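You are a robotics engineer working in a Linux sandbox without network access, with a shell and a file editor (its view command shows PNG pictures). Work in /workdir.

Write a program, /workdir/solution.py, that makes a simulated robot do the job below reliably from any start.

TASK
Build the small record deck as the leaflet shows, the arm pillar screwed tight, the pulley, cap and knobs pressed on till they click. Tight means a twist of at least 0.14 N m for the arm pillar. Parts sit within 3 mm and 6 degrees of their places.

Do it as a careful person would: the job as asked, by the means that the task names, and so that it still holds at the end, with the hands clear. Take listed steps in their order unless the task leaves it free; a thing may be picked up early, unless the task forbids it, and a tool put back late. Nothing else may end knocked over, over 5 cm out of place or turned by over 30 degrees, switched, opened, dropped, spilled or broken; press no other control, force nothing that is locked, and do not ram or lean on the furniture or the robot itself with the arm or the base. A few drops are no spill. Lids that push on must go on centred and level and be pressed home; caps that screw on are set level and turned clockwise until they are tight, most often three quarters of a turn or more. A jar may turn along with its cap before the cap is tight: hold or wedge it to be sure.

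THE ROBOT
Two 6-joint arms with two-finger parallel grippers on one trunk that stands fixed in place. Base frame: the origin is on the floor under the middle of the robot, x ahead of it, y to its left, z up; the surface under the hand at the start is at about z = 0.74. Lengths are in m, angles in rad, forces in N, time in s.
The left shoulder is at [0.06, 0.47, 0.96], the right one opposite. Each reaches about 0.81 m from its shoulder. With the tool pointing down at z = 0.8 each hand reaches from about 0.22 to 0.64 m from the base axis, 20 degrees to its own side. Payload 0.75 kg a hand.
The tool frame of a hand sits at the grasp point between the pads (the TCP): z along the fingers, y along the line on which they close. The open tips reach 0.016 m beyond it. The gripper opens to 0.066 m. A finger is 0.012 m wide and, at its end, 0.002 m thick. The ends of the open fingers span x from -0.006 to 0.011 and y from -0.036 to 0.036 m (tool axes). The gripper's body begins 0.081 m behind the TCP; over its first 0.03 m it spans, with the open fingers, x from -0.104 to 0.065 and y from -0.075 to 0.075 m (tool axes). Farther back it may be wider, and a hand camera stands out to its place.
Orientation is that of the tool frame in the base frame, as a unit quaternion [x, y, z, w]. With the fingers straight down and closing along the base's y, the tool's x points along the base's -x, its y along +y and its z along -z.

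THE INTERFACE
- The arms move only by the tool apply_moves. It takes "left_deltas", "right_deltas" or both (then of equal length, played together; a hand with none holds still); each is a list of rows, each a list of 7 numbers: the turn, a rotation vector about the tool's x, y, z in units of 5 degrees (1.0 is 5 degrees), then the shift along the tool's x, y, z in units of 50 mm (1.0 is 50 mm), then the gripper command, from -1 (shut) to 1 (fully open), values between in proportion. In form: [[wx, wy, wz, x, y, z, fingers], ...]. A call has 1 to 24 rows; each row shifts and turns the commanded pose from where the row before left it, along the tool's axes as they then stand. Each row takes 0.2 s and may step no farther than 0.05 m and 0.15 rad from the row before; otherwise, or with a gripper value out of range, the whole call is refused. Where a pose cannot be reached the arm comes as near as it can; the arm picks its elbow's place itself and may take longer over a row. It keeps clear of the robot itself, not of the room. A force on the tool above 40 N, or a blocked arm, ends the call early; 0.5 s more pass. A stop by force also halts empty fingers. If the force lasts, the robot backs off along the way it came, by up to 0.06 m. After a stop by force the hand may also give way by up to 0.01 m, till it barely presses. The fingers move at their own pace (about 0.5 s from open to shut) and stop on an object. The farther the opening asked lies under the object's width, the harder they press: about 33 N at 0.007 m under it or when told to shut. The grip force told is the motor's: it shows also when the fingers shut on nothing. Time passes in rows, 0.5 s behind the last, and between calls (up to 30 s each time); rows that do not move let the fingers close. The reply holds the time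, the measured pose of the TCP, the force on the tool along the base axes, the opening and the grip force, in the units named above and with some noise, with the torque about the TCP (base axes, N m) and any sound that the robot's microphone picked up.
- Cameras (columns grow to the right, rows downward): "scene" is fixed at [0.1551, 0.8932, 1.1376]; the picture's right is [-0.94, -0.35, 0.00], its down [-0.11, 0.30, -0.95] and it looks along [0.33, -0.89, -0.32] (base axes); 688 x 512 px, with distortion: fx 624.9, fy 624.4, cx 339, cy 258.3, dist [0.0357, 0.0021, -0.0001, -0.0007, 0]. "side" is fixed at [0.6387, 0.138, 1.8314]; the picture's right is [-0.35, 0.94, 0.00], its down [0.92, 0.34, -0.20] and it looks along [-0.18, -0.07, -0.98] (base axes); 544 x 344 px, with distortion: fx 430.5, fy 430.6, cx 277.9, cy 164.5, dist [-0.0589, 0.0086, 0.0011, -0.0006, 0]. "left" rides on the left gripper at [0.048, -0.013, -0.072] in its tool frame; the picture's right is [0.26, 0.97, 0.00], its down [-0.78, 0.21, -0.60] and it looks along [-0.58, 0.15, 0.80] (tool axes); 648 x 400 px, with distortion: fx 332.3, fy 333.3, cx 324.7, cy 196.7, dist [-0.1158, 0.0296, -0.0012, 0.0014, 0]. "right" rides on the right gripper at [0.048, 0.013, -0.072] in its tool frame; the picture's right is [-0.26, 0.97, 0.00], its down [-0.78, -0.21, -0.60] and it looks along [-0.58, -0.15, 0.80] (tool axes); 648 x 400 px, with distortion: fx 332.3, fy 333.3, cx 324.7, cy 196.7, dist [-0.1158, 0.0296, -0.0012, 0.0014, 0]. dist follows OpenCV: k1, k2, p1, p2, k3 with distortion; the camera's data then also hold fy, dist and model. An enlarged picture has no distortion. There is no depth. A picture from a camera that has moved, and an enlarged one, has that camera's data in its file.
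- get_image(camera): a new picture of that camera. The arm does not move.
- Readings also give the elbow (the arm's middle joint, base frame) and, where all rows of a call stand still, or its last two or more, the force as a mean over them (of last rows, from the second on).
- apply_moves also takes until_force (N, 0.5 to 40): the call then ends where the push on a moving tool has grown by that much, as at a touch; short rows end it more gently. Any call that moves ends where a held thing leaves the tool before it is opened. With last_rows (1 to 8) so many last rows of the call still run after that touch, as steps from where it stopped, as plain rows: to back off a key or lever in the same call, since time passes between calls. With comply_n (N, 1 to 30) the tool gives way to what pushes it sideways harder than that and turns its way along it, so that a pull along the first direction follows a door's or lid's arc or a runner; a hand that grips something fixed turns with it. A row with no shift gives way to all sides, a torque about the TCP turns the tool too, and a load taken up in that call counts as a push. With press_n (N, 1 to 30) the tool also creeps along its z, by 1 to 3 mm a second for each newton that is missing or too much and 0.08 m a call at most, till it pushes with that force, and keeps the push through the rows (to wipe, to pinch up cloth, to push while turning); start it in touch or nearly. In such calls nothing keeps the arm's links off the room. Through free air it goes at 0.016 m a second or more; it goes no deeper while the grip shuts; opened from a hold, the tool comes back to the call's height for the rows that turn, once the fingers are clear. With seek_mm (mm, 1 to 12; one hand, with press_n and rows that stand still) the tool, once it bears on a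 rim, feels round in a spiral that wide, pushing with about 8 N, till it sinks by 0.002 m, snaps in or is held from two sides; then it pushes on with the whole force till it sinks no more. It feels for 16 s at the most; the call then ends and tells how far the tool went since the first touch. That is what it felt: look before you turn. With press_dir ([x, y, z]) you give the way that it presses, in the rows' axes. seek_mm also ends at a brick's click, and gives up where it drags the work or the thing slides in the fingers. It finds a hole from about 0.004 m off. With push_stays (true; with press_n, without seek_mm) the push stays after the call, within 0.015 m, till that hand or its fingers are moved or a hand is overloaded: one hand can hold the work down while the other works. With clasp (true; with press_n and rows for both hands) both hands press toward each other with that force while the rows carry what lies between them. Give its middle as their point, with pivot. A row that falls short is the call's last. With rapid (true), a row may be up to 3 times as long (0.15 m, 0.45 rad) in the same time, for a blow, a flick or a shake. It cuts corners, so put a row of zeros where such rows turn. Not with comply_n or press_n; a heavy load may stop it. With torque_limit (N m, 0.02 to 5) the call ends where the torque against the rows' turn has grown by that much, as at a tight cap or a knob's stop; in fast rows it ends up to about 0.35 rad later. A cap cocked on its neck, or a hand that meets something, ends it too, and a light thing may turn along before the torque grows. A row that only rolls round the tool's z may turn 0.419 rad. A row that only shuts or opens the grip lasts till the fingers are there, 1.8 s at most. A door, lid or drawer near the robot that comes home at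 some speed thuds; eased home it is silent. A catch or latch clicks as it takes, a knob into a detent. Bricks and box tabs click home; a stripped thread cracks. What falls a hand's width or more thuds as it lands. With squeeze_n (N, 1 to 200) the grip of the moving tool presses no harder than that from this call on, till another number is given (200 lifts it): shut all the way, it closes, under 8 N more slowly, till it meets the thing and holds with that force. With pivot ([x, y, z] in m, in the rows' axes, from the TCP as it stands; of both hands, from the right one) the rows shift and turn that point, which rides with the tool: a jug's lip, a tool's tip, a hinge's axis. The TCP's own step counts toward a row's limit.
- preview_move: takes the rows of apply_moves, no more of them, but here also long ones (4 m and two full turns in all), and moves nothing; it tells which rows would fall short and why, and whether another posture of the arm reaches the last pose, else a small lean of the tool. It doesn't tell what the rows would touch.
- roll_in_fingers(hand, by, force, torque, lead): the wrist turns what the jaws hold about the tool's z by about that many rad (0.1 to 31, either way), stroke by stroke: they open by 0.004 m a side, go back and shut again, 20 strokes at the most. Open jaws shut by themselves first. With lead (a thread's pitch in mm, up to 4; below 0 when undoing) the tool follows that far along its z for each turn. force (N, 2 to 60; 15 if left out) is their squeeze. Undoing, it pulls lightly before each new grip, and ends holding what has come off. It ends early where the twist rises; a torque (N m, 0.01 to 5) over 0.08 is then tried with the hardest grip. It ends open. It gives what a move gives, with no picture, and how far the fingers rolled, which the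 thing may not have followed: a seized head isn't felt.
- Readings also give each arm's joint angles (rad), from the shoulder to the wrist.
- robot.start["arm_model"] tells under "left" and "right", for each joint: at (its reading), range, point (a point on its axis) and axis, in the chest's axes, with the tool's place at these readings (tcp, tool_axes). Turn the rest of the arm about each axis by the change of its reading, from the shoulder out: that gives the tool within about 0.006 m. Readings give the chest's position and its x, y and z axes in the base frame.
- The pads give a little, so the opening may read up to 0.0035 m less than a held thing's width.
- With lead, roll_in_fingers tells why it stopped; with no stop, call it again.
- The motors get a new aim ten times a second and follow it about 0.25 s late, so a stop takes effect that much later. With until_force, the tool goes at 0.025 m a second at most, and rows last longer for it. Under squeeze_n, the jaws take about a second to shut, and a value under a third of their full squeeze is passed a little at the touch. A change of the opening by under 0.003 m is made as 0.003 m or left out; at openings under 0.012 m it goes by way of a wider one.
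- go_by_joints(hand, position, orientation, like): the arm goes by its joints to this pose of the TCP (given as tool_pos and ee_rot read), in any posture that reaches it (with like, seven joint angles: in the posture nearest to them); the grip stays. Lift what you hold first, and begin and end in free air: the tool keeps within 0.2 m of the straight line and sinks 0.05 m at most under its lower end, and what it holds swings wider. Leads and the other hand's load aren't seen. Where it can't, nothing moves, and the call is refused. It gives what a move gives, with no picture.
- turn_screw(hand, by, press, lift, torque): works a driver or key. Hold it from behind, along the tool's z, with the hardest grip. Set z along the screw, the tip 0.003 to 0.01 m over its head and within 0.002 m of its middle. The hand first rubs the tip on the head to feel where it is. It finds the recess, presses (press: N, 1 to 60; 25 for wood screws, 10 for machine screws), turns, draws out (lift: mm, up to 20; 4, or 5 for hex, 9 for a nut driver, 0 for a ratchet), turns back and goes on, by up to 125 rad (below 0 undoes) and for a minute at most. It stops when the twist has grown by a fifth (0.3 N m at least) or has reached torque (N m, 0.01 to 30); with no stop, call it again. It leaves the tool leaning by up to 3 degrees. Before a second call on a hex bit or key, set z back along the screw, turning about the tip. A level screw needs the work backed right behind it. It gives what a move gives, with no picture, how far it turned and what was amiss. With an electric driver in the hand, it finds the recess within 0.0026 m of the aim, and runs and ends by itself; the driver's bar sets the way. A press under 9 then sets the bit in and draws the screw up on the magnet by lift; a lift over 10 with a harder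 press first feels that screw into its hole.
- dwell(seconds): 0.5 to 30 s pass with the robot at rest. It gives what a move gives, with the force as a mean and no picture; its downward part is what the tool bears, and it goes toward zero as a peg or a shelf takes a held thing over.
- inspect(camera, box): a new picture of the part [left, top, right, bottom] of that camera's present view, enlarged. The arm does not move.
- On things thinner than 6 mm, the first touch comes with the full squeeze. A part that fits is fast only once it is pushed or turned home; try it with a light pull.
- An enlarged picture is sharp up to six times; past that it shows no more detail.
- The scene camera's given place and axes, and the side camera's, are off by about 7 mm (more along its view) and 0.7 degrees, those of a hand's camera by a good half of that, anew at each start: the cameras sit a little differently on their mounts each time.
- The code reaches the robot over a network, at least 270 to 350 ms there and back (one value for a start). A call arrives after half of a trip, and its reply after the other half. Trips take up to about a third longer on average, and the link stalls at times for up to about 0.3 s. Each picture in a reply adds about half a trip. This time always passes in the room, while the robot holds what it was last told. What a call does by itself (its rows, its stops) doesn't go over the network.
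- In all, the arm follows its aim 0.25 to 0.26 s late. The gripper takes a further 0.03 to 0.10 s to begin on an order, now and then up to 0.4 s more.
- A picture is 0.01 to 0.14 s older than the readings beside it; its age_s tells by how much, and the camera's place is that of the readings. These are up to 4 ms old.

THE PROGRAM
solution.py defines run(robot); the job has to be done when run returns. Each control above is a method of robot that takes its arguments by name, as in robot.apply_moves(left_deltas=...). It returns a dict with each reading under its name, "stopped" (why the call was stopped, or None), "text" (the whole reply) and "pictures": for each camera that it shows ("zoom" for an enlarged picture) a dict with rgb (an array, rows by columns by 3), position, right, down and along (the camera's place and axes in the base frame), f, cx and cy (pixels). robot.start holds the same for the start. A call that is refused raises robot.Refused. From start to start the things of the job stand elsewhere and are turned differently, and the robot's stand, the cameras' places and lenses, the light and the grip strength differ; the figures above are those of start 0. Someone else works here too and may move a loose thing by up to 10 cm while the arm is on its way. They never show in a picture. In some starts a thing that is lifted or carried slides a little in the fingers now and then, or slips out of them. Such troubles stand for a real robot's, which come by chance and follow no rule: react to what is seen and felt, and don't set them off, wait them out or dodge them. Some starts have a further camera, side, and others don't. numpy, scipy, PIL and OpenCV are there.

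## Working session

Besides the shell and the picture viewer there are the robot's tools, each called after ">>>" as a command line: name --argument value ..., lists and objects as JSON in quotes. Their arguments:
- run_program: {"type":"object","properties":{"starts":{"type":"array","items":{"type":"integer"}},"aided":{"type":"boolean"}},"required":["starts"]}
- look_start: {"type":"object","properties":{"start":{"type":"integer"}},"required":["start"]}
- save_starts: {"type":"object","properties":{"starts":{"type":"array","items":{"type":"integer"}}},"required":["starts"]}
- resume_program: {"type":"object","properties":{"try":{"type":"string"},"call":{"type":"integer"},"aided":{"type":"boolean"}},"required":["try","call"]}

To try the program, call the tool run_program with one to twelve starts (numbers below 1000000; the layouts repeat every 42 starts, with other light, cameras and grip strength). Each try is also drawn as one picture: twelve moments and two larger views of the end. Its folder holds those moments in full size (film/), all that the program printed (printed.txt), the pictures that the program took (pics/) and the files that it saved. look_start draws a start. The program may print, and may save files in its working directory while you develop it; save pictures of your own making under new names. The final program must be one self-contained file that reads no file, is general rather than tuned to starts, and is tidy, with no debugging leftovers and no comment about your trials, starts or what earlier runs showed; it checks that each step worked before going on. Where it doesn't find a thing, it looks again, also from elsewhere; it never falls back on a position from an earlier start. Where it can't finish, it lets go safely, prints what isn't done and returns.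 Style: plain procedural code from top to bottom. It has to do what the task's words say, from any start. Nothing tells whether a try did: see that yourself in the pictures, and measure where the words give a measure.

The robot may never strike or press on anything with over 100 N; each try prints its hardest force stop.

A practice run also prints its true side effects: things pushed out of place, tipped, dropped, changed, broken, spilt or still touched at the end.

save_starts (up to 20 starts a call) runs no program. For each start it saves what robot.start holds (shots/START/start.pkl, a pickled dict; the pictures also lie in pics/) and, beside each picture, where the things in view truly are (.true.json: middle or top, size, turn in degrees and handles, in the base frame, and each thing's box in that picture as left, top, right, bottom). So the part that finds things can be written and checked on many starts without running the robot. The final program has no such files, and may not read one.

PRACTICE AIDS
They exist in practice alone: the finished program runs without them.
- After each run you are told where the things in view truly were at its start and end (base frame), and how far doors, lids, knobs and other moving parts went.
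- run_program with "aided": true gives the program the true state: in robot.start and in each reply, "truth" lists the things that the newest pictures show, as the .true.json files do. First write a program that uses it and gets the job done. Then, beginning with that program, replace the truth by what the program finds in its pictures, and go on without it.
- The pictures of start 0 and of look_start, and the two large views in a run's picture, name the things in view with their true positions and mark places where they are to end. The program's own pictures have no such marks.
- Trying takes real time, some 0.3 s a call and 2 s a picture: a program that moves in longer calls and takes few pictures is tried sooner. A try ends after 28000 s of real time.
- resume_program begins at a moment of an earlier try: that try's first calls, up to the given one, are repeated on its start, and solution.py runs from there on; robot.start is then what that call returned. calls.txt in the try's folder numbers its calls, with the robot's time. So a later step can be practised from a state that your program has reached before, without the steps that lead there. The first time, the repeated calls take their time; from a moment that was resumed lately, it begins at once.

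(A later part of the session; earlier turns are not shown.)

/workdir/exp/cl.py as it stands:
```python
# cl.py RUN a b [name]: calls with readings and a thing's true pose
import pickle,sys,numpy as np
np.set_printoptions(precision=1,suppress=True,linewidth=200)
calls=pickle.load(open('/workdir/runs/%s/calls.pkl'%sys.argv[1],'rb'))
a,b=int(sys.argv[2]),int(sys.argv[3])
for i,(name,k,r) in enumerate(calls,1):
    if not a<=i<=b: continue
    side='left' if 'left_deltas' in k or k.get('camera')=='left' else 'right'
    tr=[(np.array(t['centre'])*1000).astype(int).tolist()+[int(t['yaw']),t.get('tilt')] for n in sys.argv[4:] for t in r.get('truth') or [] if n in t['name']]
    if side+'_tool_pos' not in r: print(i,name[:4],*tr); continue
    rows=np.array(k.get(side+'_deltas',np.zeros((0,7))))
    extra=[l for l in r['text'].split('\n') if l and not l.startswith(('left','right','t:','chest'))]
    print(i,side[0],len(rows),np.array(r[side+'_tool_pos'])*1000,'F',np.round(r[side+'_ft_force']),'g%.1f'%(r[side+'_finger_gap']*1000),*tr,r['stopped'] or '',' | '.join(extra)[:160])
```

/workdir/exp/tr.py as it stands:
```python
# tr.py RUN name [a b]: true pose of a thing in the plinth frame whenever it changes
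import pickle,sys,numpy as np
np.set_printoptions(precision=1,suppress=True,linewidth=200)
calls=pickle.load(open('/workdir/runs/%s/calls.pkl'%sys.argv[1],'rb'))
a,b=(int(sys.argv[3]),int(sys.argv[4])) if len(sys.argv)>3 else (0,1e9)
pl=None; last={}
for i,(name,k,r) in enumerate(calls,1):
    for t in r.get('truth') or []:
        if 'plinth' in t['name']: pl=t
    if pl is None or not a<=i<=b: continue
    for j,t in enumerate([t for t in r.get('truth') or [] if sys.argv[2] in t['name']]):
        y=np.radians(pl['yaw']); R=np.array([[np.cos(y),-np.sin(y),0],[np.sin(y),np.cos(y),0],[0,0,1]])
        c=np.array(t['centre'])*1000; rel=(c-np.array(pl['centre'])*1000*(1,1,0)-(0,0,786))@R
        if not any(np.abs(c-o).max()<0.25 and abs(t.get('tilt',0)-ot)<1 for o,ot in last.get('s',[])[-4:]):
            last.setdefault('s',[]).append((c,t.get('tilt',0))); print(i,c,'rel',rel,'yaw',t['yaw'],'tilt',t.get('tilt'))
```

>>> run_program --starts '[13,10,14,15,16,18,19]' --aided true

```text
start 13: the program ran to its end; ended at 2752 s after 1340 calls; force stops 1, the hardest at 40 N; side effects: none; picture: runs/028_start13/film.png
truly, at the start (base frame, m): deck plinth middle [0.515, -0.049, 0.776], turned 2.0 degrees; idler wheel middle [0.307, 0.314, 0.753], turned -82.0 degrees; platter spindle middle [0.308, 0.369, 0.775], turned 90.0 degrees; deck platter middle [0.525, 0.331, 0.767], turned -16.0 degrees; record weight middle [0.57, -0.375, 0.758], turned -90.0 degrees; arm rest middle [0.43, -0.375, 0.776], turned -90.0 degrees; tone arm middle [0.513, -0.235, 0.77], turned -90.0 degrees; counterweight middle [0.427, -0.272, 0.762], turned -26.0 degrees; headshell middle [0.631, -0.364, 0.76], turned -13.0 degrees; motor pulley middle [0.54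, 0.174, 0.757], turned -179.0 degrees; arm pillar middle [0.466, -0.39, 0.763], turned -76.0 degrees; pivot cap middle [0.499, -0.275, 0.757], turned 172.0 degrees; deck knob middle [0.321, 0.075, 0.758], turned 77.0 degrees; deck knob middle [0.355, -0.35, 0.758], turned 175.0 degrees; record deck parts board middle [0.475, -0.04, 0.756], turned -90.0 degrees
truly, at the end (base frame, m): deck plinth middle [0.478, -0.069, 0.776], turned -14.0 degrees; idler wheel middle [0.426, -0.007, 0.795], turned 46.0 degrees; platter spindle middle [0.455, -0.056, 0.799], turned 116.0 degrees; deck platter middle [0.455, -0.055, 0.807], turned -20.0 degrees; record weight middle [0.57, -0.376, 0.758], turned -90.0 degrees; arm rest middle [0.574, -0.113, 0.798], turned -14.0 degrees; tone arm middle [0.583, -0.076, 0.818], turned -15.0 degrees; counterweight middle [0.6, -0.014, 0.818], turned -15.0 degrees; headshell middle [0.562, -0.152, 0.814], turned -17.0 degrees; arm pillar middle [0.593, -0.04, 0.811], turned 95.0 degrees; pivot cap middle [0.593, -0.04, 0.833], turned -99.0 degrees; deck knob middle [0.322, 0.074, 0.758], turned 77.0 degrees; deck knob middle [0.355, -0.351, 0.758], turned 175.0 degrees
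counterweight: it is no longer where it was
counterweight: a pose is out of the arm's reach
counterweight: the arm was stopped
counterweight: the arm was stopped
counterweight: the arm was stopped
counterweight: the arm was stopped
counterweight: the plinth cannot be found
counterweight: the plinth cannot be found
counterweight: the plinth cannot be found
counterweight: the plinth cannot be found
counterweight: it is no longer where it was
Not done: counterweight is not in its place; record weight is not in its place; speed knob is not in its place; volume knob is not in its place

start 10: the program ran to its end; ended at 3072 s after 1590 calls; force stops 0; side effects: none; picture: runs/028_start10/film.png
truly, at the start (base frame, m): deck plinth middle [0.491, -0.019, 0.776], turned 2.0 degrees; idler wheel middle [0.415, 0.366, 0.751], turned -137.0 degrees; platter spindle middle [0.328, 0.243, 0.785], turned 61.0 degrees; deck platter middle [0.582, 0.3, 0.766], turned 67.0 degrees; record weight middle [0.57, -0.375, 0.758], turned -90.0 degrees; arm rest middle [0.43, -0.375, 0.776], turned -90.0 degrees; tone arm middle [0.513, -0.235, 0.77], turned -90.0 degrees; counterweight middle [0.519, -0.347, 0.762], turned 126.0 degrees; headshell middle [0.458, -0.362, 0.76], turned -177.0 degrees; motor pulley middle [0.307, 0.023, 0.747], turned 90.0 degrees; arm pillar middle [0.388, -0.364, 0.763], turned 61.0 degrees; pivot cap middle [0.617, -0.331, 0.757], turned -80.0 degrees; deck knob middle [0.297, -0.339, 0.751], turned 83.0 degrees; deck knob middle [0.36, -0.257, 0.758], turned 150.0 degrees; record deck parts board middle [0.475, -0.04, 0.756], turned -90.0 degrees
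truly, at the end (base frame, m): deck plinth middle [0.457, -0.016, 0.776], turned -8.0 degrees; idler wheel middle [0.399, 0.041, 0.795], turned 66.0 degrees; platter spindle middle [0.433, -0.005, 0.799], turned -17.0 degrees; deck platter middle [0.433, -0.005, 0.807], turned 19.0 degrees; record weight middle [0.433, -0.005, 0.832], turned -48.0 degrees; arm rest middle [0.558, -0.05, 0.798], turned -8.0 degrees; tone arm middle [0.563, -0.013, 0.818], turned -8.0 degrees; counterweight middle [0.572, 0.048, 0.818], turned 172.0 degrees; headshell middle [0.552, -0.09, 0.814], turned -8.0 degrees; arm pillar middle [0.568, 0.024, 0.811], turned 133.0 degrees; pivot cap middle [0.568, 0.024, 0.833], turned -5.0 degrees; deck knob middle [0.33, -0.074, 0.796], turned -116.0 degrees; deck knob middle [0.501, -0.103, 0.796], turned 112.0 degrees
motor pulley: something is in the way
motor pulley: it did not go on
motor pulley: something is in the way
arm pillar: it did not go on
arm pillar: it did not go on
arm pillar: it did not go on
headshell: something is in the way
The record deck is built.

start 14: the program ran to its end; ended at 1877 s after 968 calls; force stops 0; side effects: none; picture: runs/028_start14/film.png
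truly, at the start (base frame, m): deck plinth middle [0.515, 0.01, 0.776], turned -90.0 degrees; idler wheel middle [0.408, 0.29, 0.756], turned -94.0 degrees; platter spindle middle [0.405, 0.431, 0.775], turned -26.0 degrees; deck platter middle [0.584, 0.308, 0.767], turned -166.0 degrees; record weight middle [0.632, -0.311, 0.758], turned 25.0 degrees; arm rest middle [0.48, -0.325, 0.776], turned -90.0 degrees; tone arm middle [0.563, -0.185, 0.77], turned -90.0 degrees; counterweight middle [0.442, -0.334, 0.762], turned 123.0 degrees; headshell middle [0.377, -0.31, 0.76], turned -73.0 degrees; motor pulley middle [0.357, -0.056, 0.747], turned -75.0 degrees; arm pillar middle [0.419, -0.202, 0.763], turned -112.0 degrees; pivot cap middle [0.369, -0.255, 0.757], turned 167.0 degrees; deck knob middle [0.486, -0.371, 0.758], turned -163.0 degrees; deck knob middle [0.491, -0.291, 0.758], turned -92.0 degrees; record deck parts board middle [0.525, 0.01, 0.756], turned -90.0 degrees
truly, at the end (base frame, m): deck plinth middle [0.502, 0.002, 0.776], turned -97.0 degrees; idler wheel middle [0.558, 0.061, 0.795], turned -61.0 degrees; platter spindle middle [0.513, 0.025, 0.799], turned -13.0 degrees; deck platter middle [0.513, 0.026, 0.807], turned 148.0 degrees; record weight middle [0.513, 0.025, 0.832], turned 83.0 degrees; arm rest middle [0.469, -0.1, 0.798], turned -96.0 degrees; tone arm middle [0.507, -0.105, 0.818], turned -96.0 degrees; counterweight middle [0.57, -0.112, 0.818], turned 84.0 degrees; headshell middle [0.429, -0.097, 0.814], turned -96.0 degrees; arm pillar middle [0.544, -0.109, 0.811], turned -103.0 degrees; pivot cap middle [0.544, -0.109, 0.833], turned 108.0 degrees; deck knob middle [0.441, 0.127, 0.796], turned -177.0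 degrees; deck knob middle [0.416, -0.044, 0.796], turned -69.0 degrees
arm pillar: the plinth is not where it was
record weight: the arm was stopped
The record deck is built.

start 15: the program ran to its end; ended at 1580 s after 851 calls; force stops 0; side effects: none; picture: runs/028_start15/film.png
truly, at the start (base frame, m): deck plinth middle [0.465, -0.04, 0.776], turned -90.0 degrees; idler wheel middle [0.536, 0.383, 0.746], turned -60.0 degrees; platter spindle middle [0.307, 0.296, 0.775], turned -128.0 degrees; deck platter middle [0.515, 0.225, 0.767], turned -90.0 degrees; record weight middle [0.634, -0.347, 0.758], turned 1.0 degrees; arm rest middle [0.43, -0.375, 0.776], turned -90.0 degrees; tone arm middle [0.513, -0.235, 0.77], turned -90.0 degrees; counterweight middle [0.435, -0.288, 0.762], turned 51.0 degrees; headshell middle [0.624, -0.253, 0.76], turned 53.0 degrees; motor pulley middle [0.306, -0.197, 0.747], turned -88.0 degrees; arm pillar middle [0.39, -0.372, 0.763], turned 178.0 degrees; pivot cap middle [0.383, -0.313, 0.757], turned -155.0 degrees; deck knob middle [0.304, -0.034, 0.752], turned 33.0 degrees; deck knob middle [0.338, -0.32, 0.758], turned 127.0 degrees; record deck parts board middle [0.475, -0.04, 0.756], turned -90.0 degrees
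truly, at the end (base frame, m): deck plinth middle [0.463, -0.041, 0.776], turned -91.0 degrees; idler wheel middle [0.513, 0.024, 0.795], turned -40.0 degrees; platter spindle middle [0.472, -0.016, 0.799], turned -82.0 degrees; deck platter middle [0.472, -0.017, 0.807], turned -112.0 degrees; record weight middle [0.472, -0.017, 0.832], turned 71.0 degrees; arm rest middle [0.441, -0.146, 0.798], turned -91.0 degrees; tone arm middle [0.479, -0.146, 0.818], turned -92.0 degrees; counterweight middle [0.542, -0.148, 0.818], turned 88.0 degrees; headshell middle [0.4, -0.144, 0.814], turned -93.0 degrees; motor pulley middle [0.486, 0.034, 0.795], turned 100.0 degrees; arm pillar middle [0.517, -0.147, 0.811], turned -111.0 degrees; pivot cap middle [0.517, -0.147, 0.833], turned -147.0 degrees; deck knob middle [0.39, 0.077, 0.796], turned -27.0 degrees; deck knob middle [0.382, -0.096, 0.796], turned 147.0 degrees
The record deck is built.

start 16: the program ran to its end; ended at 1622 s after 850 calls; force stops 0; side effects: none; picture: runs/028_start16/film.png
truly, at the start (base frame, m): deck plinth middle [0.465, 0.06, 0.776], turned -90.0 degrees; idler wheel middle [0.311, 0.44, 0.755], turned 164.0 degrees; platter spindle middle [0.397, 0.436, 0.785], turned -9.0 degrees; deck platter middle [0.515, 0.325, 0.767], turned -90.0 degrees; record weight middle [0.57, -0.275, 0.758], turned -90.0 degrees; arm rest middle [0.43, -0.275, 0.776], turned -90.0 degrees; tone arm middle [0.513, -0.135, 0.77], turned -90.0 degrees; counterweight middle [0.464, -0.276, 0.762], turned -48.0 degrees; headshell middle [0.409, -0.205, 0.76], turned 64.0 degrees; motor pulley middle [0.615, 0.192, 0.757], turned 21.0 degrees; arm pillar middle [0.626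, -0.251, 0.763], turned -52.0 degrees; pivot cap middle [0.504, -0.274, 0.757], turned 60.0 degrees; deck knob middle [0.376, -0.292, 0.758], turned -90.0 degrees; deck knob middle [0.327, -0.254, 0.758], turned 91.0 degrees; record deck parts board middle [0.475, 0.06, 0.756], turned -90.0 degrees; record deck leaflet middle [0.777, 0.159, 0.873], turned -96.0 degrees
truly, at the end (base frame, m): deck plinth middle [0.464, 0.059, 0.776], turned -91.0 degrees; idler wheel middle [0.513, 0.124, 0.795], turned 15.0 degrees; platter spindle middle [0.472, 0.084, 0.799], turned -36.0 degrees; deck platter middle [0.472, 0.084, 0.807], turned -111.0 degrees; record weight middle [0.472, 0.084, 0.832], turned -112.0 degrees; arm rest middle [0.442, -0.045, 0.798], turned -91.0 degrees; tone arm middle [0.479, -0.046, 0.818], turned -92.0 degrees; counterweight middle [0.542, -0.048, 0.818], turned -92.0 degrees; headshell middle [0.401, -0.043, 0.814], turned -90.0 degrees; motor pulley middle [0.487, 0.134, 0.795], turned -2.0 degrees; arm pillar middle [0.517, -0.047, 0.811], turned 178.0 degrees; pivot cap middle [0.517, -0.047, 0.833], turned 112.0 degrees; deck knob middle [0.383, 0.005, 0.796], turned -61.0 degrees; deck knob middle [0.391, 0.178, 0.796], turned -140.0 degrees
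The record deck is built.

start 18: the program ran to its end; ended at 1489 s after 783 calls; force stops 0; side effects: none; picture: runs/028_start18/film.png
truly, at the start (base frame, m): deck plinth middle [0.459, -0.023, 0.776], turned -89.0 degrees; idler wheel middle [0.333, 0.195, 0.756], turned 37.0 degrees; platter spindle middle [0.367, 0.358, 0.785], turned 140.0 degrees; deck platter middle [0.521, 0.333, 0.767], turned 18.0 degrees; record weight middle [0.533, -0.358, 0.758], turned 80.0 degrees; arm rest middle [0.429, -0.358, 0.776], turned -89.0 degrees; tone arm middle [0.51, -0.217, 0.77], turned -89.0 degrees; counterweight middle [0.537, -0.264, 0.762], turned -126.0 degrees; headshell middle [0.391, -0.311, 0.76], turned -178.0 degrees; motor pulley middle [0.375, 0.14, 0.757], turned 141.0 degrees; arm pillar middle [0.319, -0.335, 0.763], turned 42.0 degrees; pivot cap middle [0.619, -0.277, 0.757], turned 128.0 degrees; deck knob middle [0.32, -0.188, 0.758], turned 142.0 degrees; deck knob middle [0.372, -0.367, 0.758], turned -44.0 degrees; record deck parts board middle [0.469, -0.022, 0.756], turned -89.0 degrees; record deck leaflet middle [0.777, -0.026, 0.873], turned -85.0 degrees
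truly, at the end (base frame, m): deck plinth middle [0.456, -0.025, 0.776], turned -91.0 degrees; idler wheel middle [0.505, 0.041, 0.795], turned 97.0 degrees; platter spindle middle [0.464, 0.0, 0.799], turned 50.0 degrees; deck platter middle [0.465, 0.0, 0.807], turned -13.0 degrees; record weight middle [0.465, 0.0, 0.832], turned 129.0 degrees; arm rest middle [0.435, -0.13, 0.798], turned -90.0 degrees; tone arm middle [0.473, -0.13, 0.818], turned -90.0 degrees; counterweight middle [0.535, -0.13, 0.818], turned -90.0 degrees; headshell middle [0.395, -0.131, 0.814], turned -89.0 degrees; motor pulley middle [0.479, 0.051, 0.795], turned 161.0 degrees; arm pillar middle [0.51, -0.13, 0.811], turned -92.0 degrees; pivot cap middle [0.51, -0.13, 0.833], turned 148.0 degrees; deck knob middle [0.383, 0.093, 0.796], turned 101.0 degrees; deck knob middle [0.376, -0.08, 0.796], turned -13.0 degrees
record weight: it is no longer where it was
The record deck is built.

start 19: the program ran to its end; ended at 1656 s after 866 calls; force stops 0; side effects: none; picture: runs/028_start19/film.png
truly, at the start (base frame, m): deck plinth middle [0.517, -0.116, 0.776], turned -90.0 degrees; idler wheel middle [0.401, 0.175, 0.756], turned -156.0 degrees; platter spindle middle [0.418, 0.253, 0.785], turned -71.0 degrees; deck platter middle [0.585, 0.235, 0.767], turned 135.0 degrees; record weight middle [0.681, -0.443, 0.758], turned 95.0 degrees; arm rest middle [0.485, -0.452, 0.776], turned -90.0 degrees; tone arm middle [0.567, -0.311, 0.77], turned -90.0 degrees; counterweight middle [0.508, -0.405, 0.762], turned -1.0 degrees; headshell middle [0.466, -0.376, 0.76], turned -170.0 degrees; motor pulley middle [0.396, -0.116, 0.757], turned -3.0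 degrees; arm pillar middle [0.407, -0.391, 0.763], turned -67.0 degrees; pivot cap middle [0.383, -0.437, 0.757], turned -16.0 degrees; deck knob middle [0.433, -0.31, 0.758], turned -144.0 degrees; deck knob middle [0.642, -0.352, 0.758], turned -158.0 degrees; record deck parts board middle [0.527, -0.116, 0.756], turned -90.0 degrees
truly, at the end (base frame, m): deck plinth middle [0.517, -0.117, 0.776], turned -90.0 degrees; idler wheel middle [0.565, -0.051, 0.795], turned 99.0 degrees; platter spindle middle [0.525, -0.092, 0.799], turned -52.0 degrees; deck platter middle [0.525, -0.092, 0.807], turned 64.0 degrees; record weight middle [0.525, -0.092, 0.832], turned 165.0 degrees; arm rest middle [0.497, -0.222, 0.798], turned -89.0 degrees; tone arm middle [0.535, -0.222, 0.818], turned -90.0 degrees; counterweight middle [0.597, -0.222, 0.818], turned -90.0 degrees; headshell middle [0.456, -0.222, 0.814], turned -90.0 degrees; motor pulley middle [0.539, -0.041, 0.795], turned 20.0 degrees; arm pillar middle [0.572, -0.222, 0.811], turned -91.0 degrees; pivot cap middle [0.572, -0.222, 0.834], turned -67.0 degrees; deck knob middle [0.437, -0.173, 0.796], turned -115.0 degrees; deck knob middle [0.442, 0.0, 0.796], turned -116.0 degrees
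volume knob: the fingers have missed it
The record deck is built.
```

```bash
cd /workdir; grep -n -i "SETBACK\|CHECKPOINT\|  ! \|room" runs/028_start13/log.txt | cut -c1-170; python3 exp/sb.py runs/028_* | head -40; python3 exp/lv.py runs/028_* | cut -c1-200
```

```text
3:  74  338 CHECKPOINT 0pulley 74
39: 119  449   ! apply_moves None heard: snap
45: 126  464 CHECKPOINT 1idler 126
80: 170  546 CHECKPOINT 2spindle 170
110: 208  652 CHECKPOINT 3platter 208
140: 248  769 CHECKPOINT 4rest 248
183: 298  906 CHECKPOINT 5pillar 298
506: 785 2026 CHECKPOINT 6arm 785
554: 853 2217 CHECKPOINT 7cap 853
612: 919 2404   ! apply_moves None heard: snap
619: 926 2418 CHECKPOINT 8headshell 926
624: 933 2442 #613 room headshell  ('right', array([-0.12, -0.07,  0.01]), array([-0.92,  0.38,  0.  ]), np.float64(0.05), np.float64(0.377666379700217), np.float64(0.792
674: 991 2627 CHECKPOINT 9counterweight 991
678: 997 2659 #666 SETBACK plinth  counterweight: it is no longer where it was
730:1071 2846 #718 SETBACK plinth  counterweight: a pose is out of the arm's reach
731:1072 2862   ! apply_moves stopped in row 10 (right hand): the force on the tool passed its limit at 40 N (the readings are from after the stop); the commanded pose is
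732:1072 2862 #719 SETBACK plinth  counterweight: the arm was stopped
733:1073 2875   ! apply_moves stopped in row 9 (right hand): the arm was blocked; the commanded pose is now the measured one stops so far: 2, the hardest at 40 N | stoppe
734:1073 2875 #720 SETBACK plinth  counterweight: the arm was stopped
735:1074 2889   ! apply_moves stopped in row 10 (right hand): the arm was blocked; the commanded pose is now the measured one stops so far: 3, the hardest at 40 N | stopp
736:1074 2889 #721 SETBACK plinth  counterweight: the arm was stopped
737:1075 2896   ! apply_moves stopped in row 5 (right hand): the held thing left the tool; the commanded pose is now the measured one stops so far: 3, the hardest at 40 N
738:1075 2896 #722 SETBACK plinth  counterweight: the arm was stopped
743:1090 2937 #727 SETBACK plinth  counterweight: the plinth cannot be found
748:1102 2972 #732 SETBACK plinth  counterweight: the plinth cannot be found
753:1114 3008 #737 SETBACK plinth  counterweight: the plinth cannot be found
758:1126 3045 #742 SETBACK plinth  counterweight: the plinth cannot be found
858:1338 3607 #842 SETBACK plinth  counterweight: it is no longer where it was
pulley   n 30 ok: entry  -0.2  -0.0 (sd 0.6 0.8) deep  -0.5  -0.1 (sd 1.0 0.9)
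idler    n 8 ok: entry   0.3  -0.1 (sd 0.4 0.5) deep  -0.5  -0.1 (sd 0.5 0.4)
spindle  n 7 ok: entry  -0.2  -0.0 (sd 0.6 0.3) deep  -0.8   0.3 (sd 0.5 0.4)
platter  n 7 ok: entry   0.6   0.1 (sd 0.7 0.7) deep  -0.1   0.2 (sd 0.9 0.5)
rest     n 7 ok: entry  -0.5  -0.2 (sd 0.2 0.3) deep  -0.9  -0.4 (sd 0.5 0.4)
pillar   n 11 ok: entry   0.3  -0.1 (sd 0.6 0.7) deep  -0.8   0.1 (sd 0.6 0.6)
arm      n 7 ok: entry   0.2   0.1 (sd 0.8 0.3) deep   0.2  -0.2 (sd 0.7 0.6)
cap      n 8 ok: entry  -0.0  -0.3 (sd 0.5 0.4) deep  -1.0  -0.2 (sd 0.7 0.3)
weight   n 6 ok: entry   0.0  -0.3 (sd 0.5 0.2) deep  -0.6   0.3 (sd 1.1 0.4)
knob     n 14 ok: entry  -0.2  -0.0 (sd 0.8 0.4) deep  -0.8   0.0 (sd 0.7 0.3)
028_10 head r rad 0.7 ray(0.7,0.2,-0.7) IN(-0.9,0.1)<-(1.9,-0.4)
028_10 coun l rad 0.5 ray(0.6,-0.5,-0.6) IN(0.5,-0.5)<-(0.3,-0.4)
028_13 head r rad 0.7 ray(-0.0,-0.2,-1.0) IN(0.7,-0.6)<-(1.0,-0.3)
028_13 coun r rad -0.8 ray(-0.2,-0.3,-0.9) IN(0.1,-0.6)<-(0.1,-0.4)
028_14 head r rad 0.6 ray(0.5,0.1,-0.9) IN(0.7,-0.9)<-(0.9,-1.1)
028_14 coun r rad -0.8 ray(-0.5,0.5,-0.7) IN(-0.7,-1.0)<-(-0.3,-0.6)
028_15 head r rad 0.7 ray(0.3,0.1,-0.9) 2(-0.1,-0.3)
028_15 head r rad 0.7 ray(0.3,0.1,-0.9) IN(3.2,-1.1)<-(1.6,0.2)
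028_15 coun r rad -0.8 ray(-0.6,-0.0,-0.8) IN(-0.4,-0.1)<-(-0.1,-0.7)
028_16 head r rad 0.6 ray(0.5,0.1,-0.8) IN(0.8,-1.3)<-(0.7,-1.3)
028_16 coun r rad -0.8 ray(-0.7,0.2,-0.7) IN(1.4,-1.6)<-(1.3,-1.5)
028_18 head r rad 0.7 ray(0.5,0.2,-0.8) IN(-0.7,-0.4)<-(-0.2,-0.6)
028_18 coun r rad -0.8 ray(-0.6,-0.0,-0.8) IN(1.1,-0.5)<-(1.2,-0.8)
028_19 head r rad 0.8 ray(0.5,0.1,-0.9) IN(2.0,-1.8)<-(1.7,-1.3)
028_19 coun r rad -0.9 ray(-0.6,0.0,-0.8) IN(-0.4,0.4)<-(0.3,-0.1)
```

```bash
cd /workdir && sed -n '674,762p' runs/028_start13/log.txt | grep -v "close plinth" | sed -E 's/ +/ /g; s/np.float64//g' | cut -c1-150; python3 exp/cl.py 028_start13 1060 1080 counter plinth | cut -c1-200; grep -c retry runs/028_*/log.txt
```

```text
 991 2627 CHECKPOINT 9counterweight 991
 995 2635 #663 examine counterweight merit 0.54 edge 0.67 n 444 at [ 430.62 -273.89 763.87] axis [0.44 0.9 0. ] 
 995 2646 #664 plan counterweight ('right', 0, (0.07), (1.83))
 997 2659 #665 measure counterweight merit 0.03 edge 0.05 n 285 moved [ 0.02 1.82 0.13 0.12 -0.06 -0.04] 
 997 2659 #666 SETBACK plinth counterweight: it is no longer where it was
1000 2664 #667 plinth plinth merit 0.00 edge 0.68 n 120 moved [ 0.69 0.63 -0.11 -0.01 -0.03 0.05] 
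1002 2669 #668 plinth plinth merit 0.00 edge 0.77 n 257 moved [-0.91 0. 0.06 -0.03 0.05 0.19] 
1004 2674 #669 plinth plinth merit 0.00 edge 0.00 n 0 moved [0. 0. 0. 0. 0. 0.] 
1006 2677 #670 plinth plinth merit 0.00 edge 0.00 n 0 moved [0. 0. 0. 0. 0. 0.] 
1008 2681 #671 plinth plinth merit 0.00 edge 0.00 n 0 moved [0. 0. 0. 0. 0. 0.] 
1010 2685 #672 plinth plinth merit 0.00 edge 0.00 n 0 moved [0. 0. 0. 0. 0. 0.] 
1013 2691 #673 plinth plinth merit 0.00 edge 0.62 n 83 moved [-0.85 -0.18 -0.17 0. 0.01 -0.03] 
1015 2694 #674 plinth plinth merit 0.00 edge 0.41 n 18 moved [-0.32 -0.19 -0. -0. 0.01 -0.04] 
1017 2698 #675 plinth plinth merit 0.00 edge 0.00 n 0 moved [0. 0. 0. 0. 0. 0.] 
1019 2701 #676 plinth plinth merit 0.00 edge 0.00 n 0 moved [0. 0. 0. 0. 0. 0.] 
1019 2701 #677 board plinth [-0.69 -1.35 1.04 0. 0. -0.07]
1024 2712 #678 examine counterweight merit 0.07 edge 0.18 n 304 at [ 447.25 -254.62 764.76] axis [-0.29 0.96 0.04] 
1026 2717 #679 plinth plinth merit 0.00 edge 0.56 n 59 moved [ 0.14 -0.19 -0.25 -0.03 0.01 -0.03] 
1028 2720 #680 plinth plinth merit 0.00 edge 0.56 n 186 moved [-0.25 -0.86 -0.24 -0.06 -0.06 0.03] 
1030 2722 #681 plinth plinth merit 0.00 edge 0.57 n 72 moved [-0.15 -0.19 -0.18 -0.02 0. 0.05] 
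1032 2726 #682 plinth plinth merit 0.00 edge 0.48 n 166 moved [ 0.01 -0.37 -0.43 -0.06 0.02 -0. ] 
1036 2735 #683 examine counterweight merit 0.57 edge 0.70 n 439 at [ 459.88 -178.93 764.31] axis [0.4 0.92 0. ] 
1036 2747 #684 plan counterweight ('right', 42, (0.32), (1.42))
1039 2764 #685 measure counterweight merit 0.52 edge 0.63 n 278 moved [ 0.56 -0.18 -0.01 0.02 -0.01 0.07] 
1043 2772 #689 closed counterweight [22.9 -0.31 0.05 1.55]
1046 2778 #690 measure counterweight merit 0.53 edge 0.63 n 273 moved [-0.32 -1.01 0.23 0.26 -0.16 -0.1 ] 
1046 2778 #691 measure counterweight merit 0.53 edge 0.63 n 273 moved [-0.32 -1.02 0.24 0.25 -0.19 -0.11] 
1048 2787 #692 measure counterweight merit 0.62 edge 0.76 n 270 moved [-0.19 -1.01 0.1 0.36 -0.04 0.14] 
1048 2787 #693 measure counterweight merit 0.62 edge 0.76 n 270 moved [-0.19 -1.01 0.09 0.37 -0.04 0.13] 
1049 2788 #694 measure arm merit 0.41 edge 0.51 n 147 moved [-0.08 -0.31 -0. 0.07 0. -0.57] 
1051 2792 #695 measure arm merit 0.39 edge 0.47 n 142 moved [-0.01 -0.23 0.03 0.06 -0.06 -0.62] 
1051 2792 #696 measure counterweight merit 0.60 edge 0.74 n 107 moved [ 0.14 0.21 -0.27 0.19 -0.01 0.12] 
1051 2792 #697 measure counterweight merit 0.60 edge 0.74 n 108 moved [ 0.16 0.22 -0.33 0.21 0.01 0.12] 
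1060 2807 #706 slide counterweight [26.71 26.42 -0.74 0.11 1.31 11.3 8.8 -3. ]
1064 2814 #711 slide counterweight [22.35 22.19 -0.37 0.06 0.37 12.1 10.6 -3.7 ]
1065 2816 #712 slide counterweight [20.19 20.53 0.12 -0.02 0.37 12.9 10.3 -4. ]
1066 2820 #713 slide counterweight [18.19 18.46 0.12 -0.02 0.6 11. 9.1 -3.2 ]
1067 2823 #714 slide counterweight [12.19 14.25 0.34 -0.05 -0.57 13.2 8.9 -3.8 ]
1068 2829 #715 slide counterweight [ 6.19 11.87 0.71 -0.11 -0.85 17.3 16.6 -5.6 ]
1069 2834 #716 lean counterweight [ 9.79 -0.8 0.12 -0.34 -5.6 0.9 0.1 ]
1070 2840 #717 lean counterweight [ 8.17 -2. 0.31 0.29 -7.8 4.3 0.7 ]
1071 2846 #718 SETBACK plinth counterweight: a pose is out of the arm's reach
1072 2862 ! apply_moves stopped in row 10 (right hand): the force on the tool passed its limit at 40 N (the readings are from after the stop); the com
1072 2862 #719 SETBACK plinth counterweight: the arm was stopped
1073 2875 ! apply_moves stopped in row 9 (right hand): the arm was blocked; the commanded pose is now the measured one stops so far: 2, the hardest at
1073 2875 #720 SETBACK plinth counterweight: the arm was stopped
1074 2889 ! apply_moves stopped in row 10 (right hand): the arm was blocked; the commanded pose is now the measured one stops so far: 3, the hardest a
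1074 2889 #721 SETBACK plinth counterweight: the arm was stopped
1075 2896 ! apply_moves stopped in row 5 (right hand): the held thing left the tool; the commanded pose is now the measured one stops so far: 3, the h
1075 2896 #722 SETBACK plinth counterweight: the arm was stopped
1080 2905 #723 plinth plinth merit 0.00 edge 0.21 n 142 moved [ -2.49 -15.33 0.04 -0.03 0.01 -1.74] 
1082 2908 #724 plinth plinth merit 0.00 edge 0.22 n 147 moved [ -2.2 -15.36 0.05 0. 0. -1.94] 
1086 2922 #725 plinth plinth merit 0.00 edge 0.48 n 146 moved [ 1.54 -13.57 -0.16 -0.04 -0.02 -0.09] 
1090 2937 #726 plinth plinth merit 0.00 edge 0.42 n 198 moved [ -3.86 -11.65 -0.27 -0.04 0. -0.04] 
1090 2937 #727 SETBACK plinth counterweight: the plinth cannot be found
1092 2940 #728 plinth plinth merit 0.00 edge 0.22 n 146 moved [ -1.48 -15.52 0.05 -0.03 -0. -1.99] 
1094 2943 #729 plinth plinth merit 0.00 edge 0.19 n 120 moved [ 3.19 -0.58 0.02 0. -0.01 -0.66] 
1098 2958 #730 plinth plinth merit 0.00 edge 0.48 n 174 moved [ 8.99 -15.43 -0.18 -0.06 -0.03 0.08] 
1102 2972 #731 plinth plinth merit 0.00 edge 0.43 n 200 moved [ -2.91 -12.65 -0.18 -0.03 -0.01 -0.06] 
1102 2972 #732 SETBACK plinth counterweight: the plinth cannot be found
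1104 2976 #733 plinth plinth merit 0.00 edge 0.21 n 152 moved [ -7.2 -14.63 0.01 -0.02 0.03 -2.13] 
1106 2979 #734 plinth plinth merit 0.00 edge 0.20 n 138 moved [ -1.41 -11.97 0.01 -0. 0. 0.04] 
1110 2993 #735 plinth plinth merit 0.00 edge 0.47 n 149 moved [ 1.26 -13.21 -0.21 -0.05 -0.02 0.05] 
1114 3008 #736 plinth plinth merit 0.00 edge 0.43 n 197 moved [ -3.42 -12.54 -0.23 -0.03 -0. -0.17] 
1114 3008 #737 SETBACK plinth counterweight: the plinth cannot be found
1116 3012 #738 plinth plinth merit 0.00 edge 0.22 n 154 moved [ -6.49 -14.61 0.01 -0.02 0.02 -2.14] 
1118 3015 #739 plinth plinth merit 0.00 edge 0.20 n 135 moved [ -1.98 -12.66 -0.01 -0. 0.01 0.15] 
1122 3030 #740 plinth plinth merit 0.00 edge 0.47 n 176 moved [ 8.65 -15.92 -0.15 -0.06 -0.03 -0.08] 
1126 3045 #741 plinth plinth merit 0.00 edge 0.45 n 201 moved [ -2.5 -13.31 -0.16 -0.03 -0.02 -0.13] 
1126 3045 #742 SETBACK plinth counterweight: the plinth cannot be found
1128 3048 #743 plinth plinth merit 0.00 edge 0.24 n 158 moved [ -7.2 -14.94 0.06 -0.02 0.02 -2.59] 
1130 3051 #744 plinth plinth merit 0.00 edge 0.20 n 119 moved [ 4.07 -0.86 0.01 -0. -0.01 -0.62] 
1134 3067 #745 plinth plinth merit 0.00 edge 0.51 n 173 moved [ 9.52 -15.52 -0.13 -0.05 -0.03 0.1 ] 
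1136 3071 #746 plinth plinth merit 0.00 edge 0.72 n 218 moved [ 2.18 -0.81 -0.19 -0.08 -0.07 0.15] 
1060 r 2 [607.7  24.4 825.5] F [11.  9. -3.] g22.9 [607, 41, 817, -8, 41] [486, -51, 776, -8, 0]  
1061 r 2 [605.8  22.8 824. ] F [14. 10. -4.] g22.9 [606, 39, 815, -8, 40] [486, -51, 776, -8, 0]  
1062 r 2 [606.6  22.6 825.7] F [-4. -3. -2.] g22.9 [606, 39, 817, -8, 40] [486, -51, 776, -8, 0]  
1063 r 2 [607.   22.5 826.6] F [ 4.  4. -3.] g22.9 [607, 39, 818, -8, 40] [486, -51, 776, -8, 0]  
1064 r 2 [606.7  20.3 826.5] F [12. 11. -4.] g22.9 [606, 37, 818, -8, 40] [486, -51, 776, -8, 0]  
1065 r 2 [606.   18.7 826.5] F [13. 10. -4.] g22.9 [606, 35, 818, -8, 40] [486, -51, 776, -8, 0]  
1066 r 2 [605.7  16.6 826.3] F [11.  9. -3.] g22.9 [605, 33, 818, -8, 40] [486, -51, 776, -8, 0]  
1067 r 2 [604.9  12.4 827.5] F [13.  9. -4.] g22.9 [604, 29, 819, -8, 40] [486, -51, 776, -8, 0]  
1068 r 2 [604.2  10.  827.8] F [17. 17. -6.] g23.1 [604, 26, 819, -7, 41] [486, -51, 776, -8, 0]  
1069 r 3 [604.9   7.8 827.4] F [-6.  1.  0.] g22.9 [605, 24, 819, -6, 41] [486, -51, 776, -8, 0]  
1070 r 3 [605.9   6.1 826.8] F [-8.  4.  1.] g22.9 [605, 22, 818, -7, 41] [486, -51, 776, -8, 0]  
1071 r 3 [605.5   6.1 827.2] F [-12. -10.  -5.] g22.9 [605, 22, 819, -6, 41] [486, -51, 776, -8, 0]  
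1072 r 24 [602.6  -2.8 827.8] F [-5. -5. -2.] g22.9 [603, 13, 818, -5, 39] [484, -55, 776, -10, 0] stopped in row 10 (right hand): the force on the tool passed its limit at 40 N (the readings are from
1073 r 24 [598.  -11.9 829.4] F [ 3.  2. -3.] g22.9 [598, 3, 819, -3, 36] [481, -60, 776, -11, 0] stopped in row 9 (right hand): the arm was blocked; the commanded pose is now the measured one stops s
1074 r 24 [594.4 -28.3 834.2] F [-6. -5.  0.] g22.6 [597, -14, 818, -6, 35] [478, -69, 776, -14, 0] stopped in row 10 (right hand): the arm was blocked; the commanded pose is now the measured one stop
1075 r 24 [595.7 -26.5 871.1] F [ 2.  1. -0.] g0.0 [600, -14, 818, -15, 28] [478, -69, 776, -14, 0] stopped in row 5 (right hand): the held thing left the tool; the commanded pose is now the measured 
1076 r 3 [596.2 -25.3 875.1] F [10.  6. -0.] g0.0 [600, -14, 818, -15, 28] [478, -69, 776, -14, 0]  stops so far: 3, the hardest at 40 N
1077 r 2 [596.  -25.3 875.2] F [ 3.  2. -1.] g35.9 [600, -14, 818, -15, 28] [478, -69, 776, -14, 0]  stops so far: 3, the hardest at 40 N
1078 r 9 [585.1 -40.8 913.2] F [12.  9. -0.] g35.9 [600, -14, 818, -15, 28] [478, -69, 776, -14, 0]  stops so far: 3, the hardest at 40 N
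1079 r 17 [411.  -72.8 962.5] F [ 8. 10.  1.] g66.0 [600, -14, 818, -15, 28] [478, -69, 776, -14, 0]  stops so far: 3, the hardest at 40 N
1080 get_ [600, -14, 818, -15, 28] [478, -69, 776, -14, 0]
runs/028_start10/log.txt:20
runs/028_start13/log.txt:1
runs/028_start14/log.txt:2
runs/028_start15/log.txt:1
runs/028_start16/log.txt:0
runs/028_start18/log.txt:0
runs/028_start19/log.txt:2
```

```bash
cd /workdir && W=135 ./lg 028_start10 0pulley 1idler "close plinth|plinth merit|plinth edge|slide" | head -70; python3 exp/tr.py 028_start10 pulley 80 420 | awk 'NR%3==0' | head -50
```

```text
76 CHECKPOINT 0pulley 76
81 #3 examine pulley merit 0.75 edge 0.79 n 317 at [310.68 25.41 748.17] axis [-1. -0. 0.02] 
81 #4 plan pulley ('right', 24, (0.33), (0.64))
85 #5 measure pulley merit 0.71 edge 0.77 n 206 moved [-0.21 0.24 0.32 0.01 -0.84 0.62] 
90 #10 closed pulley [12.9 -0.41 0.6 -0.98]
93 #11 measure pulley merit 0.59 edge 0.78 n 199 moved [-0.07 0.24 -0.18 0.07 -0.45 -0.18] 
93 #12 measure pulley merit 0.59 edge 0.78 n 197 moved [-0.13 0.25 -0.14 0.12 -0.45 -0.19] 
96 #13 measure pulley merit 0.51 edge 0.81 n 204 moved [0.4 0.03 -0.21 0.21 0.15 -0.04] 
96 #14 measure pulley merit 0.51 edge 0.81 n 203 moved [0.4 0.03 -0.2 0.24 0.17 -0.07] 
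99 #17 measure pulley merit 0.47 edge 0.74 n 80 moved [0.02 0.09 0.27 0.17 -0.47 0.02] 
99 #18 measure pulley merit 0.48 edge 0.76 n 79 moved [0.02 0.09 0.42 0.36 -0.83 0.03] 
108 #29 retry pulley [-0.15 -0.25 0. 7.64]
116 #37 retry pulley [-0.74 -1.19 0. 11.39]
142 #63 retry pulley [0.74 1.19 -0. 9.24]
157 #77 retry pulley [-1.4 0.05 0. 9.15]
164 #84 retry pulley [1.4 -0.05 -0. 12.98]
176 #95 retry pulley [-0.66 1.24 -0. 17.14]
190 #109 SETBACK plinth motor pulley: something is in the way
200 #114 board plinth [-1.35 -0.23 -0.19 0. 0. 0.18]
204 #115 measure pulley merit 0.52 edge 0.84 n 196 moved [-0.07 -0.24 -0.1 -1. 2.17 -0.02] 
204 #116 measure pulley merit 0.52 edge 0.84 n 195 moved [-0.09 -0.27 -0.11 -1.14 2.29 -0.06] 
207 #119 measure pulley merit 0.48 edge 0.78 n 77 moved [0.06 0.13 0.18 0.14 -0.37 0.02] 
207 #120 measure pulley merit 0.47 edge 0.77 n 79 moved [0.16 0.26 0.1 0.46 -0.58 0.06] 
213 #128 retry pulley [-0.15 -0.25 -0. 7.69]
231 #146 lean pulley [5.13 1.06 0.85 0. 2.5 4.4 16.]
232 #147 lean pulley [5.02 0.97 1.02 0. 4.6 9. 17.7]
233 #148 lean pulley [5.01 0.87 1.33 0. 5.3 7.5 18.1]
235 #149 SETBACK plinth motor pulley: it did not go on
245 #154 board plinth [-0.74 -0.1 -0.32 0. 0. -0.15]
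249 #155 measure pulley merit 0.53 edge 0.80 n 208 moved [-0.44 -0.22 -0.14 -1.41 3.68 -0.02] 
249 #156 measure pulley merit 0.53 edge 0.81 n 208 moved [-0.46 -0.22 -0.2 -1.49 3.95 -0.03] 
252 #159 measure pulley merit 0.47 edge 0.75 n 79 moved [0.18 0.08 0.14 0.1 -0.31 0.] 
252 #160 measure pulley merit 0.47 edge 0.76 n 79 moved [0.15 0.07 0.27 0.2 -0.58 0.] 
259 #169 retry pulley [-0.15 -0.25 -0. 7.52]
266 #176 retry pulley [-1.42 -2.41 -0. 11.29]
293 #204 retry pulley [1.42 2.41 0. 11.64]
304 #215 retry pulley [-2.8 0.02 -0. 13.54]
316 #226 retry pulley [2.8 -0.02 0. 18.79]
327 #237 SETBACK plinth motor pulley: something is in the way
337 #242 board plinth [0.04 -0.3 -0.33 0. 0. -0.01]
360 #248 examine pulley merit 0.42 edge 0.62 n 318 at [424.67 -47.48 794.14] axis [0.65 0.76 -0.03] 
360 #249 plan pulley ('right', 2, (0.2), (2.35))
362 #250 measure pulley merit 0.40 edge 0.63 n 133 moved [0.28 -0.41 -0. 0.55 -0.46 0.09] 
366 #254 closed pulley [14.1 -0.47 -0.97 1.31]
369 #255 measure pulley merit 0.57 edge 0.86 n 120 moved [0.33 0.12 0.37 0.15 -0.17 0.21] 
369 #256 measure pulley merit 0.56 edge 0.86 n 121 moved [0.33 0.21 0.22 0.57 -0.55 0.05] 
372 #257 measure pulley merit 0.68 edge 0.63 n 189 moved [-0.14 -0.4 0.89 1.22 0.72 1.31] 
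372 #258 measure pulley merit 0.81 edge 0.88 n 119 moved [0.46 -0.49 0.01 -1.08 -0.73 -0.04] 
374 #259 down pulley [-1.55 -1.12 1.17 -4.2 -3.6 6.8]
381 #260 examine pulley merit 0.64 edge 0.73 n 304 at [457.54 -173.49 758.16] axis [-0.51 0.86 0.] 
381 #261 plan pulley ('right', 25, (0.31), (0.69))
383 #262 measure pulley merit 0.64 edge 0.80 n 139 moved [-0.26 -0.09 0.2 0.15 0.09 -0.23] 
388 #267 closed pulley [12.9 0.29 -0.19 -0.17]
391 #268 measure pulley merit 0.58 edge 0.78 n 126 moved [-0.54 0.64 -0.6 0.18 0.15 -0.07] 
391 #269 measure pulley merit 0.58 edge 0.79 n 130 moved [-0.56 0.68 -0.72 0.55 0.39 -0.02] 
394 #270 measure pulley merit 0.46 edge 0.77 n 119 moved [0.76 0.33 0.74 0.23 -0.01 0.07] 
394 #271 measure pulley merit 0.46 edge 0.77 n 118 moved [0.79 0.35 0.75 0.29 -0.05 0.12] 
397 #274 measure pulley merit 0.47 edge 0.66 n 55 moved [-0.09 -0.29 0.06 -0.06 0.1 -0.1] 
397 #275 measure pulley merit 0.48 edge 0.75 n 50 moved [0.39 -0.41 -0.01 0.03 1.14 -0.31] 
406 #286 retry pulley [-0.16 -0.25 -0. 7.52]
413 #293 retry pulley [-0.74 -1.19 -0. 11.22]
425 #305 retry pulley [0.74 1.19 0. 9.24]
432 #312 retry pulley [-1.4 0.05 0. 11.52]
444 #324 retry pulley [1.4 -0.05 -0. 9.37]
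457 #336 retry pulley [-0.66 1.23 0. 13.44]
478 #356 lean pulley [2.59 0.4 -0.18 -0. 3. 3. 9.2]
479 #357 lean pulley [2.58 0.39 -0.03 -0. 4.8 5.9 11.5]
480 #358 lean pulley [2.47 0.41 -0.01 -0. 2.9 3.7 12.6]
488 #360 measure pulley merit 0.58 edge 0.90 n 200 moved [-0.45 0.34 1.07 0.08 0.14 0.] 
488 #361 seated pulley [-75.93 22.15 2.57]
92 [307.  24. 772.] rel [-182.4   49.4  -14. ] yaw 90.0 tilt 90
98 [416.   4. 816.] rel [-74.2  25.6  30. ] yaw -80.0 tilt 1
103 [417.   1. 805.] rel [-73.3  22.6  19. ] yaw -80.0 tilt 1
107 [416.   1. 803.] rel [-74.3  22.6  17. ] yaw -80.0 tilt 2
111 [414.   1. 807.] rel [-76.3  22.7  21. ] yaw -80.0 tilt 1
114 [415.   0. 808.] rel [-75.3  21.6  22. ] yaw -80.0 tilt 2
118 [414.  -2. 809.] rel [-76.4  19.7  23. ] yaw -80.0 tilt 1
121 [417.   3. 814.] rel [-73.2  24.6  28. ] yaw -80.0 tilt 1
126 [417.   4. 814.] rel [-73.2  25.6  28. ] yaw -80.0 tilt 3
129 [417.   2. 807.] rel [-73.2  23.6  21. ] yaw -79.0 tilt 3
135 [416.   2. 805.] rel [-74.2  23.6  19. ] yaw -80.0 tilt 3
145 [415.   1. 807.] rel [-75.3  22.6  21. ] yaw -80.0 tilt 4
148 [414.   1. 808.] rel [-76.3  22.7  22. ] yaw -80.0 tilt 4
152 [416.   0. 809.] rel [-74.3  21.6  23. ] yaw -80.0 tilt 4
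155 [415.   1. 806.] rel [-75.3  22.6  20. ] yaw -80.0 tilt 5
158 [415.   3. 805.] rel [-75.2  24.6  19. ] yaw -80.0 tilt 5
161 [417.   0. 808.] rel [-73.3  21.6  22. ] yaw -80.0 tilt 5
165 [418.   1. 809.] rel [-72.3  22.5  23. ] yaw -80.0 tilt 6
168 [414.   2. 812.] rel [-76.2  23.7  26. ] yaw -80.0 tilt 6
172 [415.   1. 813.] rel [-75.3  22.6  27. ] yaw -80.0 tilt 7
176 [415.   3. 813.] rel [-75.2  24.6  27. ] yaw -80.0 tilt 8
181 [415.   0. 813.] rel [-75.3  21.6  27. ] yaw -80.0 tilt 9
185 [417.  -3. 813.] rel [-73.4  18.6  27. ] yaw -80.0 tilt 9
190 [414.   1. 816.] rel [-76.3  22.7  30. ] yaw -80.0 tilt 9
193 [ 340. -479. 1132.] rel [-167.  -454.4  346. ] yaw 94.0 tilt 89
199 [ 339. -479. 1135.] rel [-168.  -454.4  349. ] yaw 94.0 tilt 89
206 [417.   3. 812.] rel [-73.2  24.6  26. ] yaw -82.0 tilt 0
209 [416.   1. 806.] rel [-74.3  22.6  20. ] yaw -82.0 tilt 1
214 [417.   1. 804.] rel [-73.3  22.6  18. ] yaw -82.0 tilt 2
217 [414.   0. 808.] rel [-76.3  21.7  22. ] yaw -82.0 tilt 2
220 [415.  -1. 807.] rel [-75.3  20.6  21. ] yaw -82.0 tilt 2
223 [415.   0. 809.] rel [-75.3  21.6  23. ] yaw -82.0 tilt 2
227 [415.   0. 809.] rel [-75.3  21.6  23. ] yaw -82.0 tilt 1
230 [415.   1. 801.] rel [-75.3  22.6  15. ] yaw -82.0 tilt 1
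237 [ 334. -473. 1142.] rel [-172.7 -448.2  356. ] yaw 95.0 tilt 92
244 [ 331. -473. 1142.] rel [-175.7 -448.1  356. ] yaw 95.0 tilt 91
251 [416.   1. 812.] rel [-74.3  22.6  26. ] yaw -82.0 tilt 0
255 [416.   2. 806.] rel [-74.2  23.6  20. ] yaw -82.0 tilt 1
258 [416.   2. 803.] rel [-74.2  23.6  17. ] yaw -83.0 tilt 3
262 [416.   0. 807.] rel [-74.3  21.6  21. ] yaw -83.0 tilt 3
266 [414.  -1. 807.] rel [-76.3  20.7  21. ] yaw -83.0 tilt 3
269 [416.   3. 813.] rel [-74.2  24.6  27. ] yaw -83.0 tilt 3
273 [417.   4. 815.] rel [-73.2  25.6  29. ] yaw -83.0 tilt 3
278 [417.   3. 815.] rel [-73.2  24.6  29. ] yaw -83.0 tilt 3
281 [418.   4. 809.] rel [-72.2  25.5  23. ] yaw -83.0 tilt 2
284 [417.   5. 805.] rel [-73.1  26.6  19. ] yaw -83.0 tilt 2
288 [416.   6. 807.] rel [-74.1  27.6  21. ] yaw -83.0 tilt 3
294 [420.   1. 807.] rel [-70.3  22.5  21. ] yaw -83.0 tilt 3
297 [413.  -1. 806.] rel [-77.3  20.7  20. ] yaw -83.0 tilt 2
301 [413.   1. 808.] rel [-77.3  22.7  22. ] yaw -83.0 tilt 2
```

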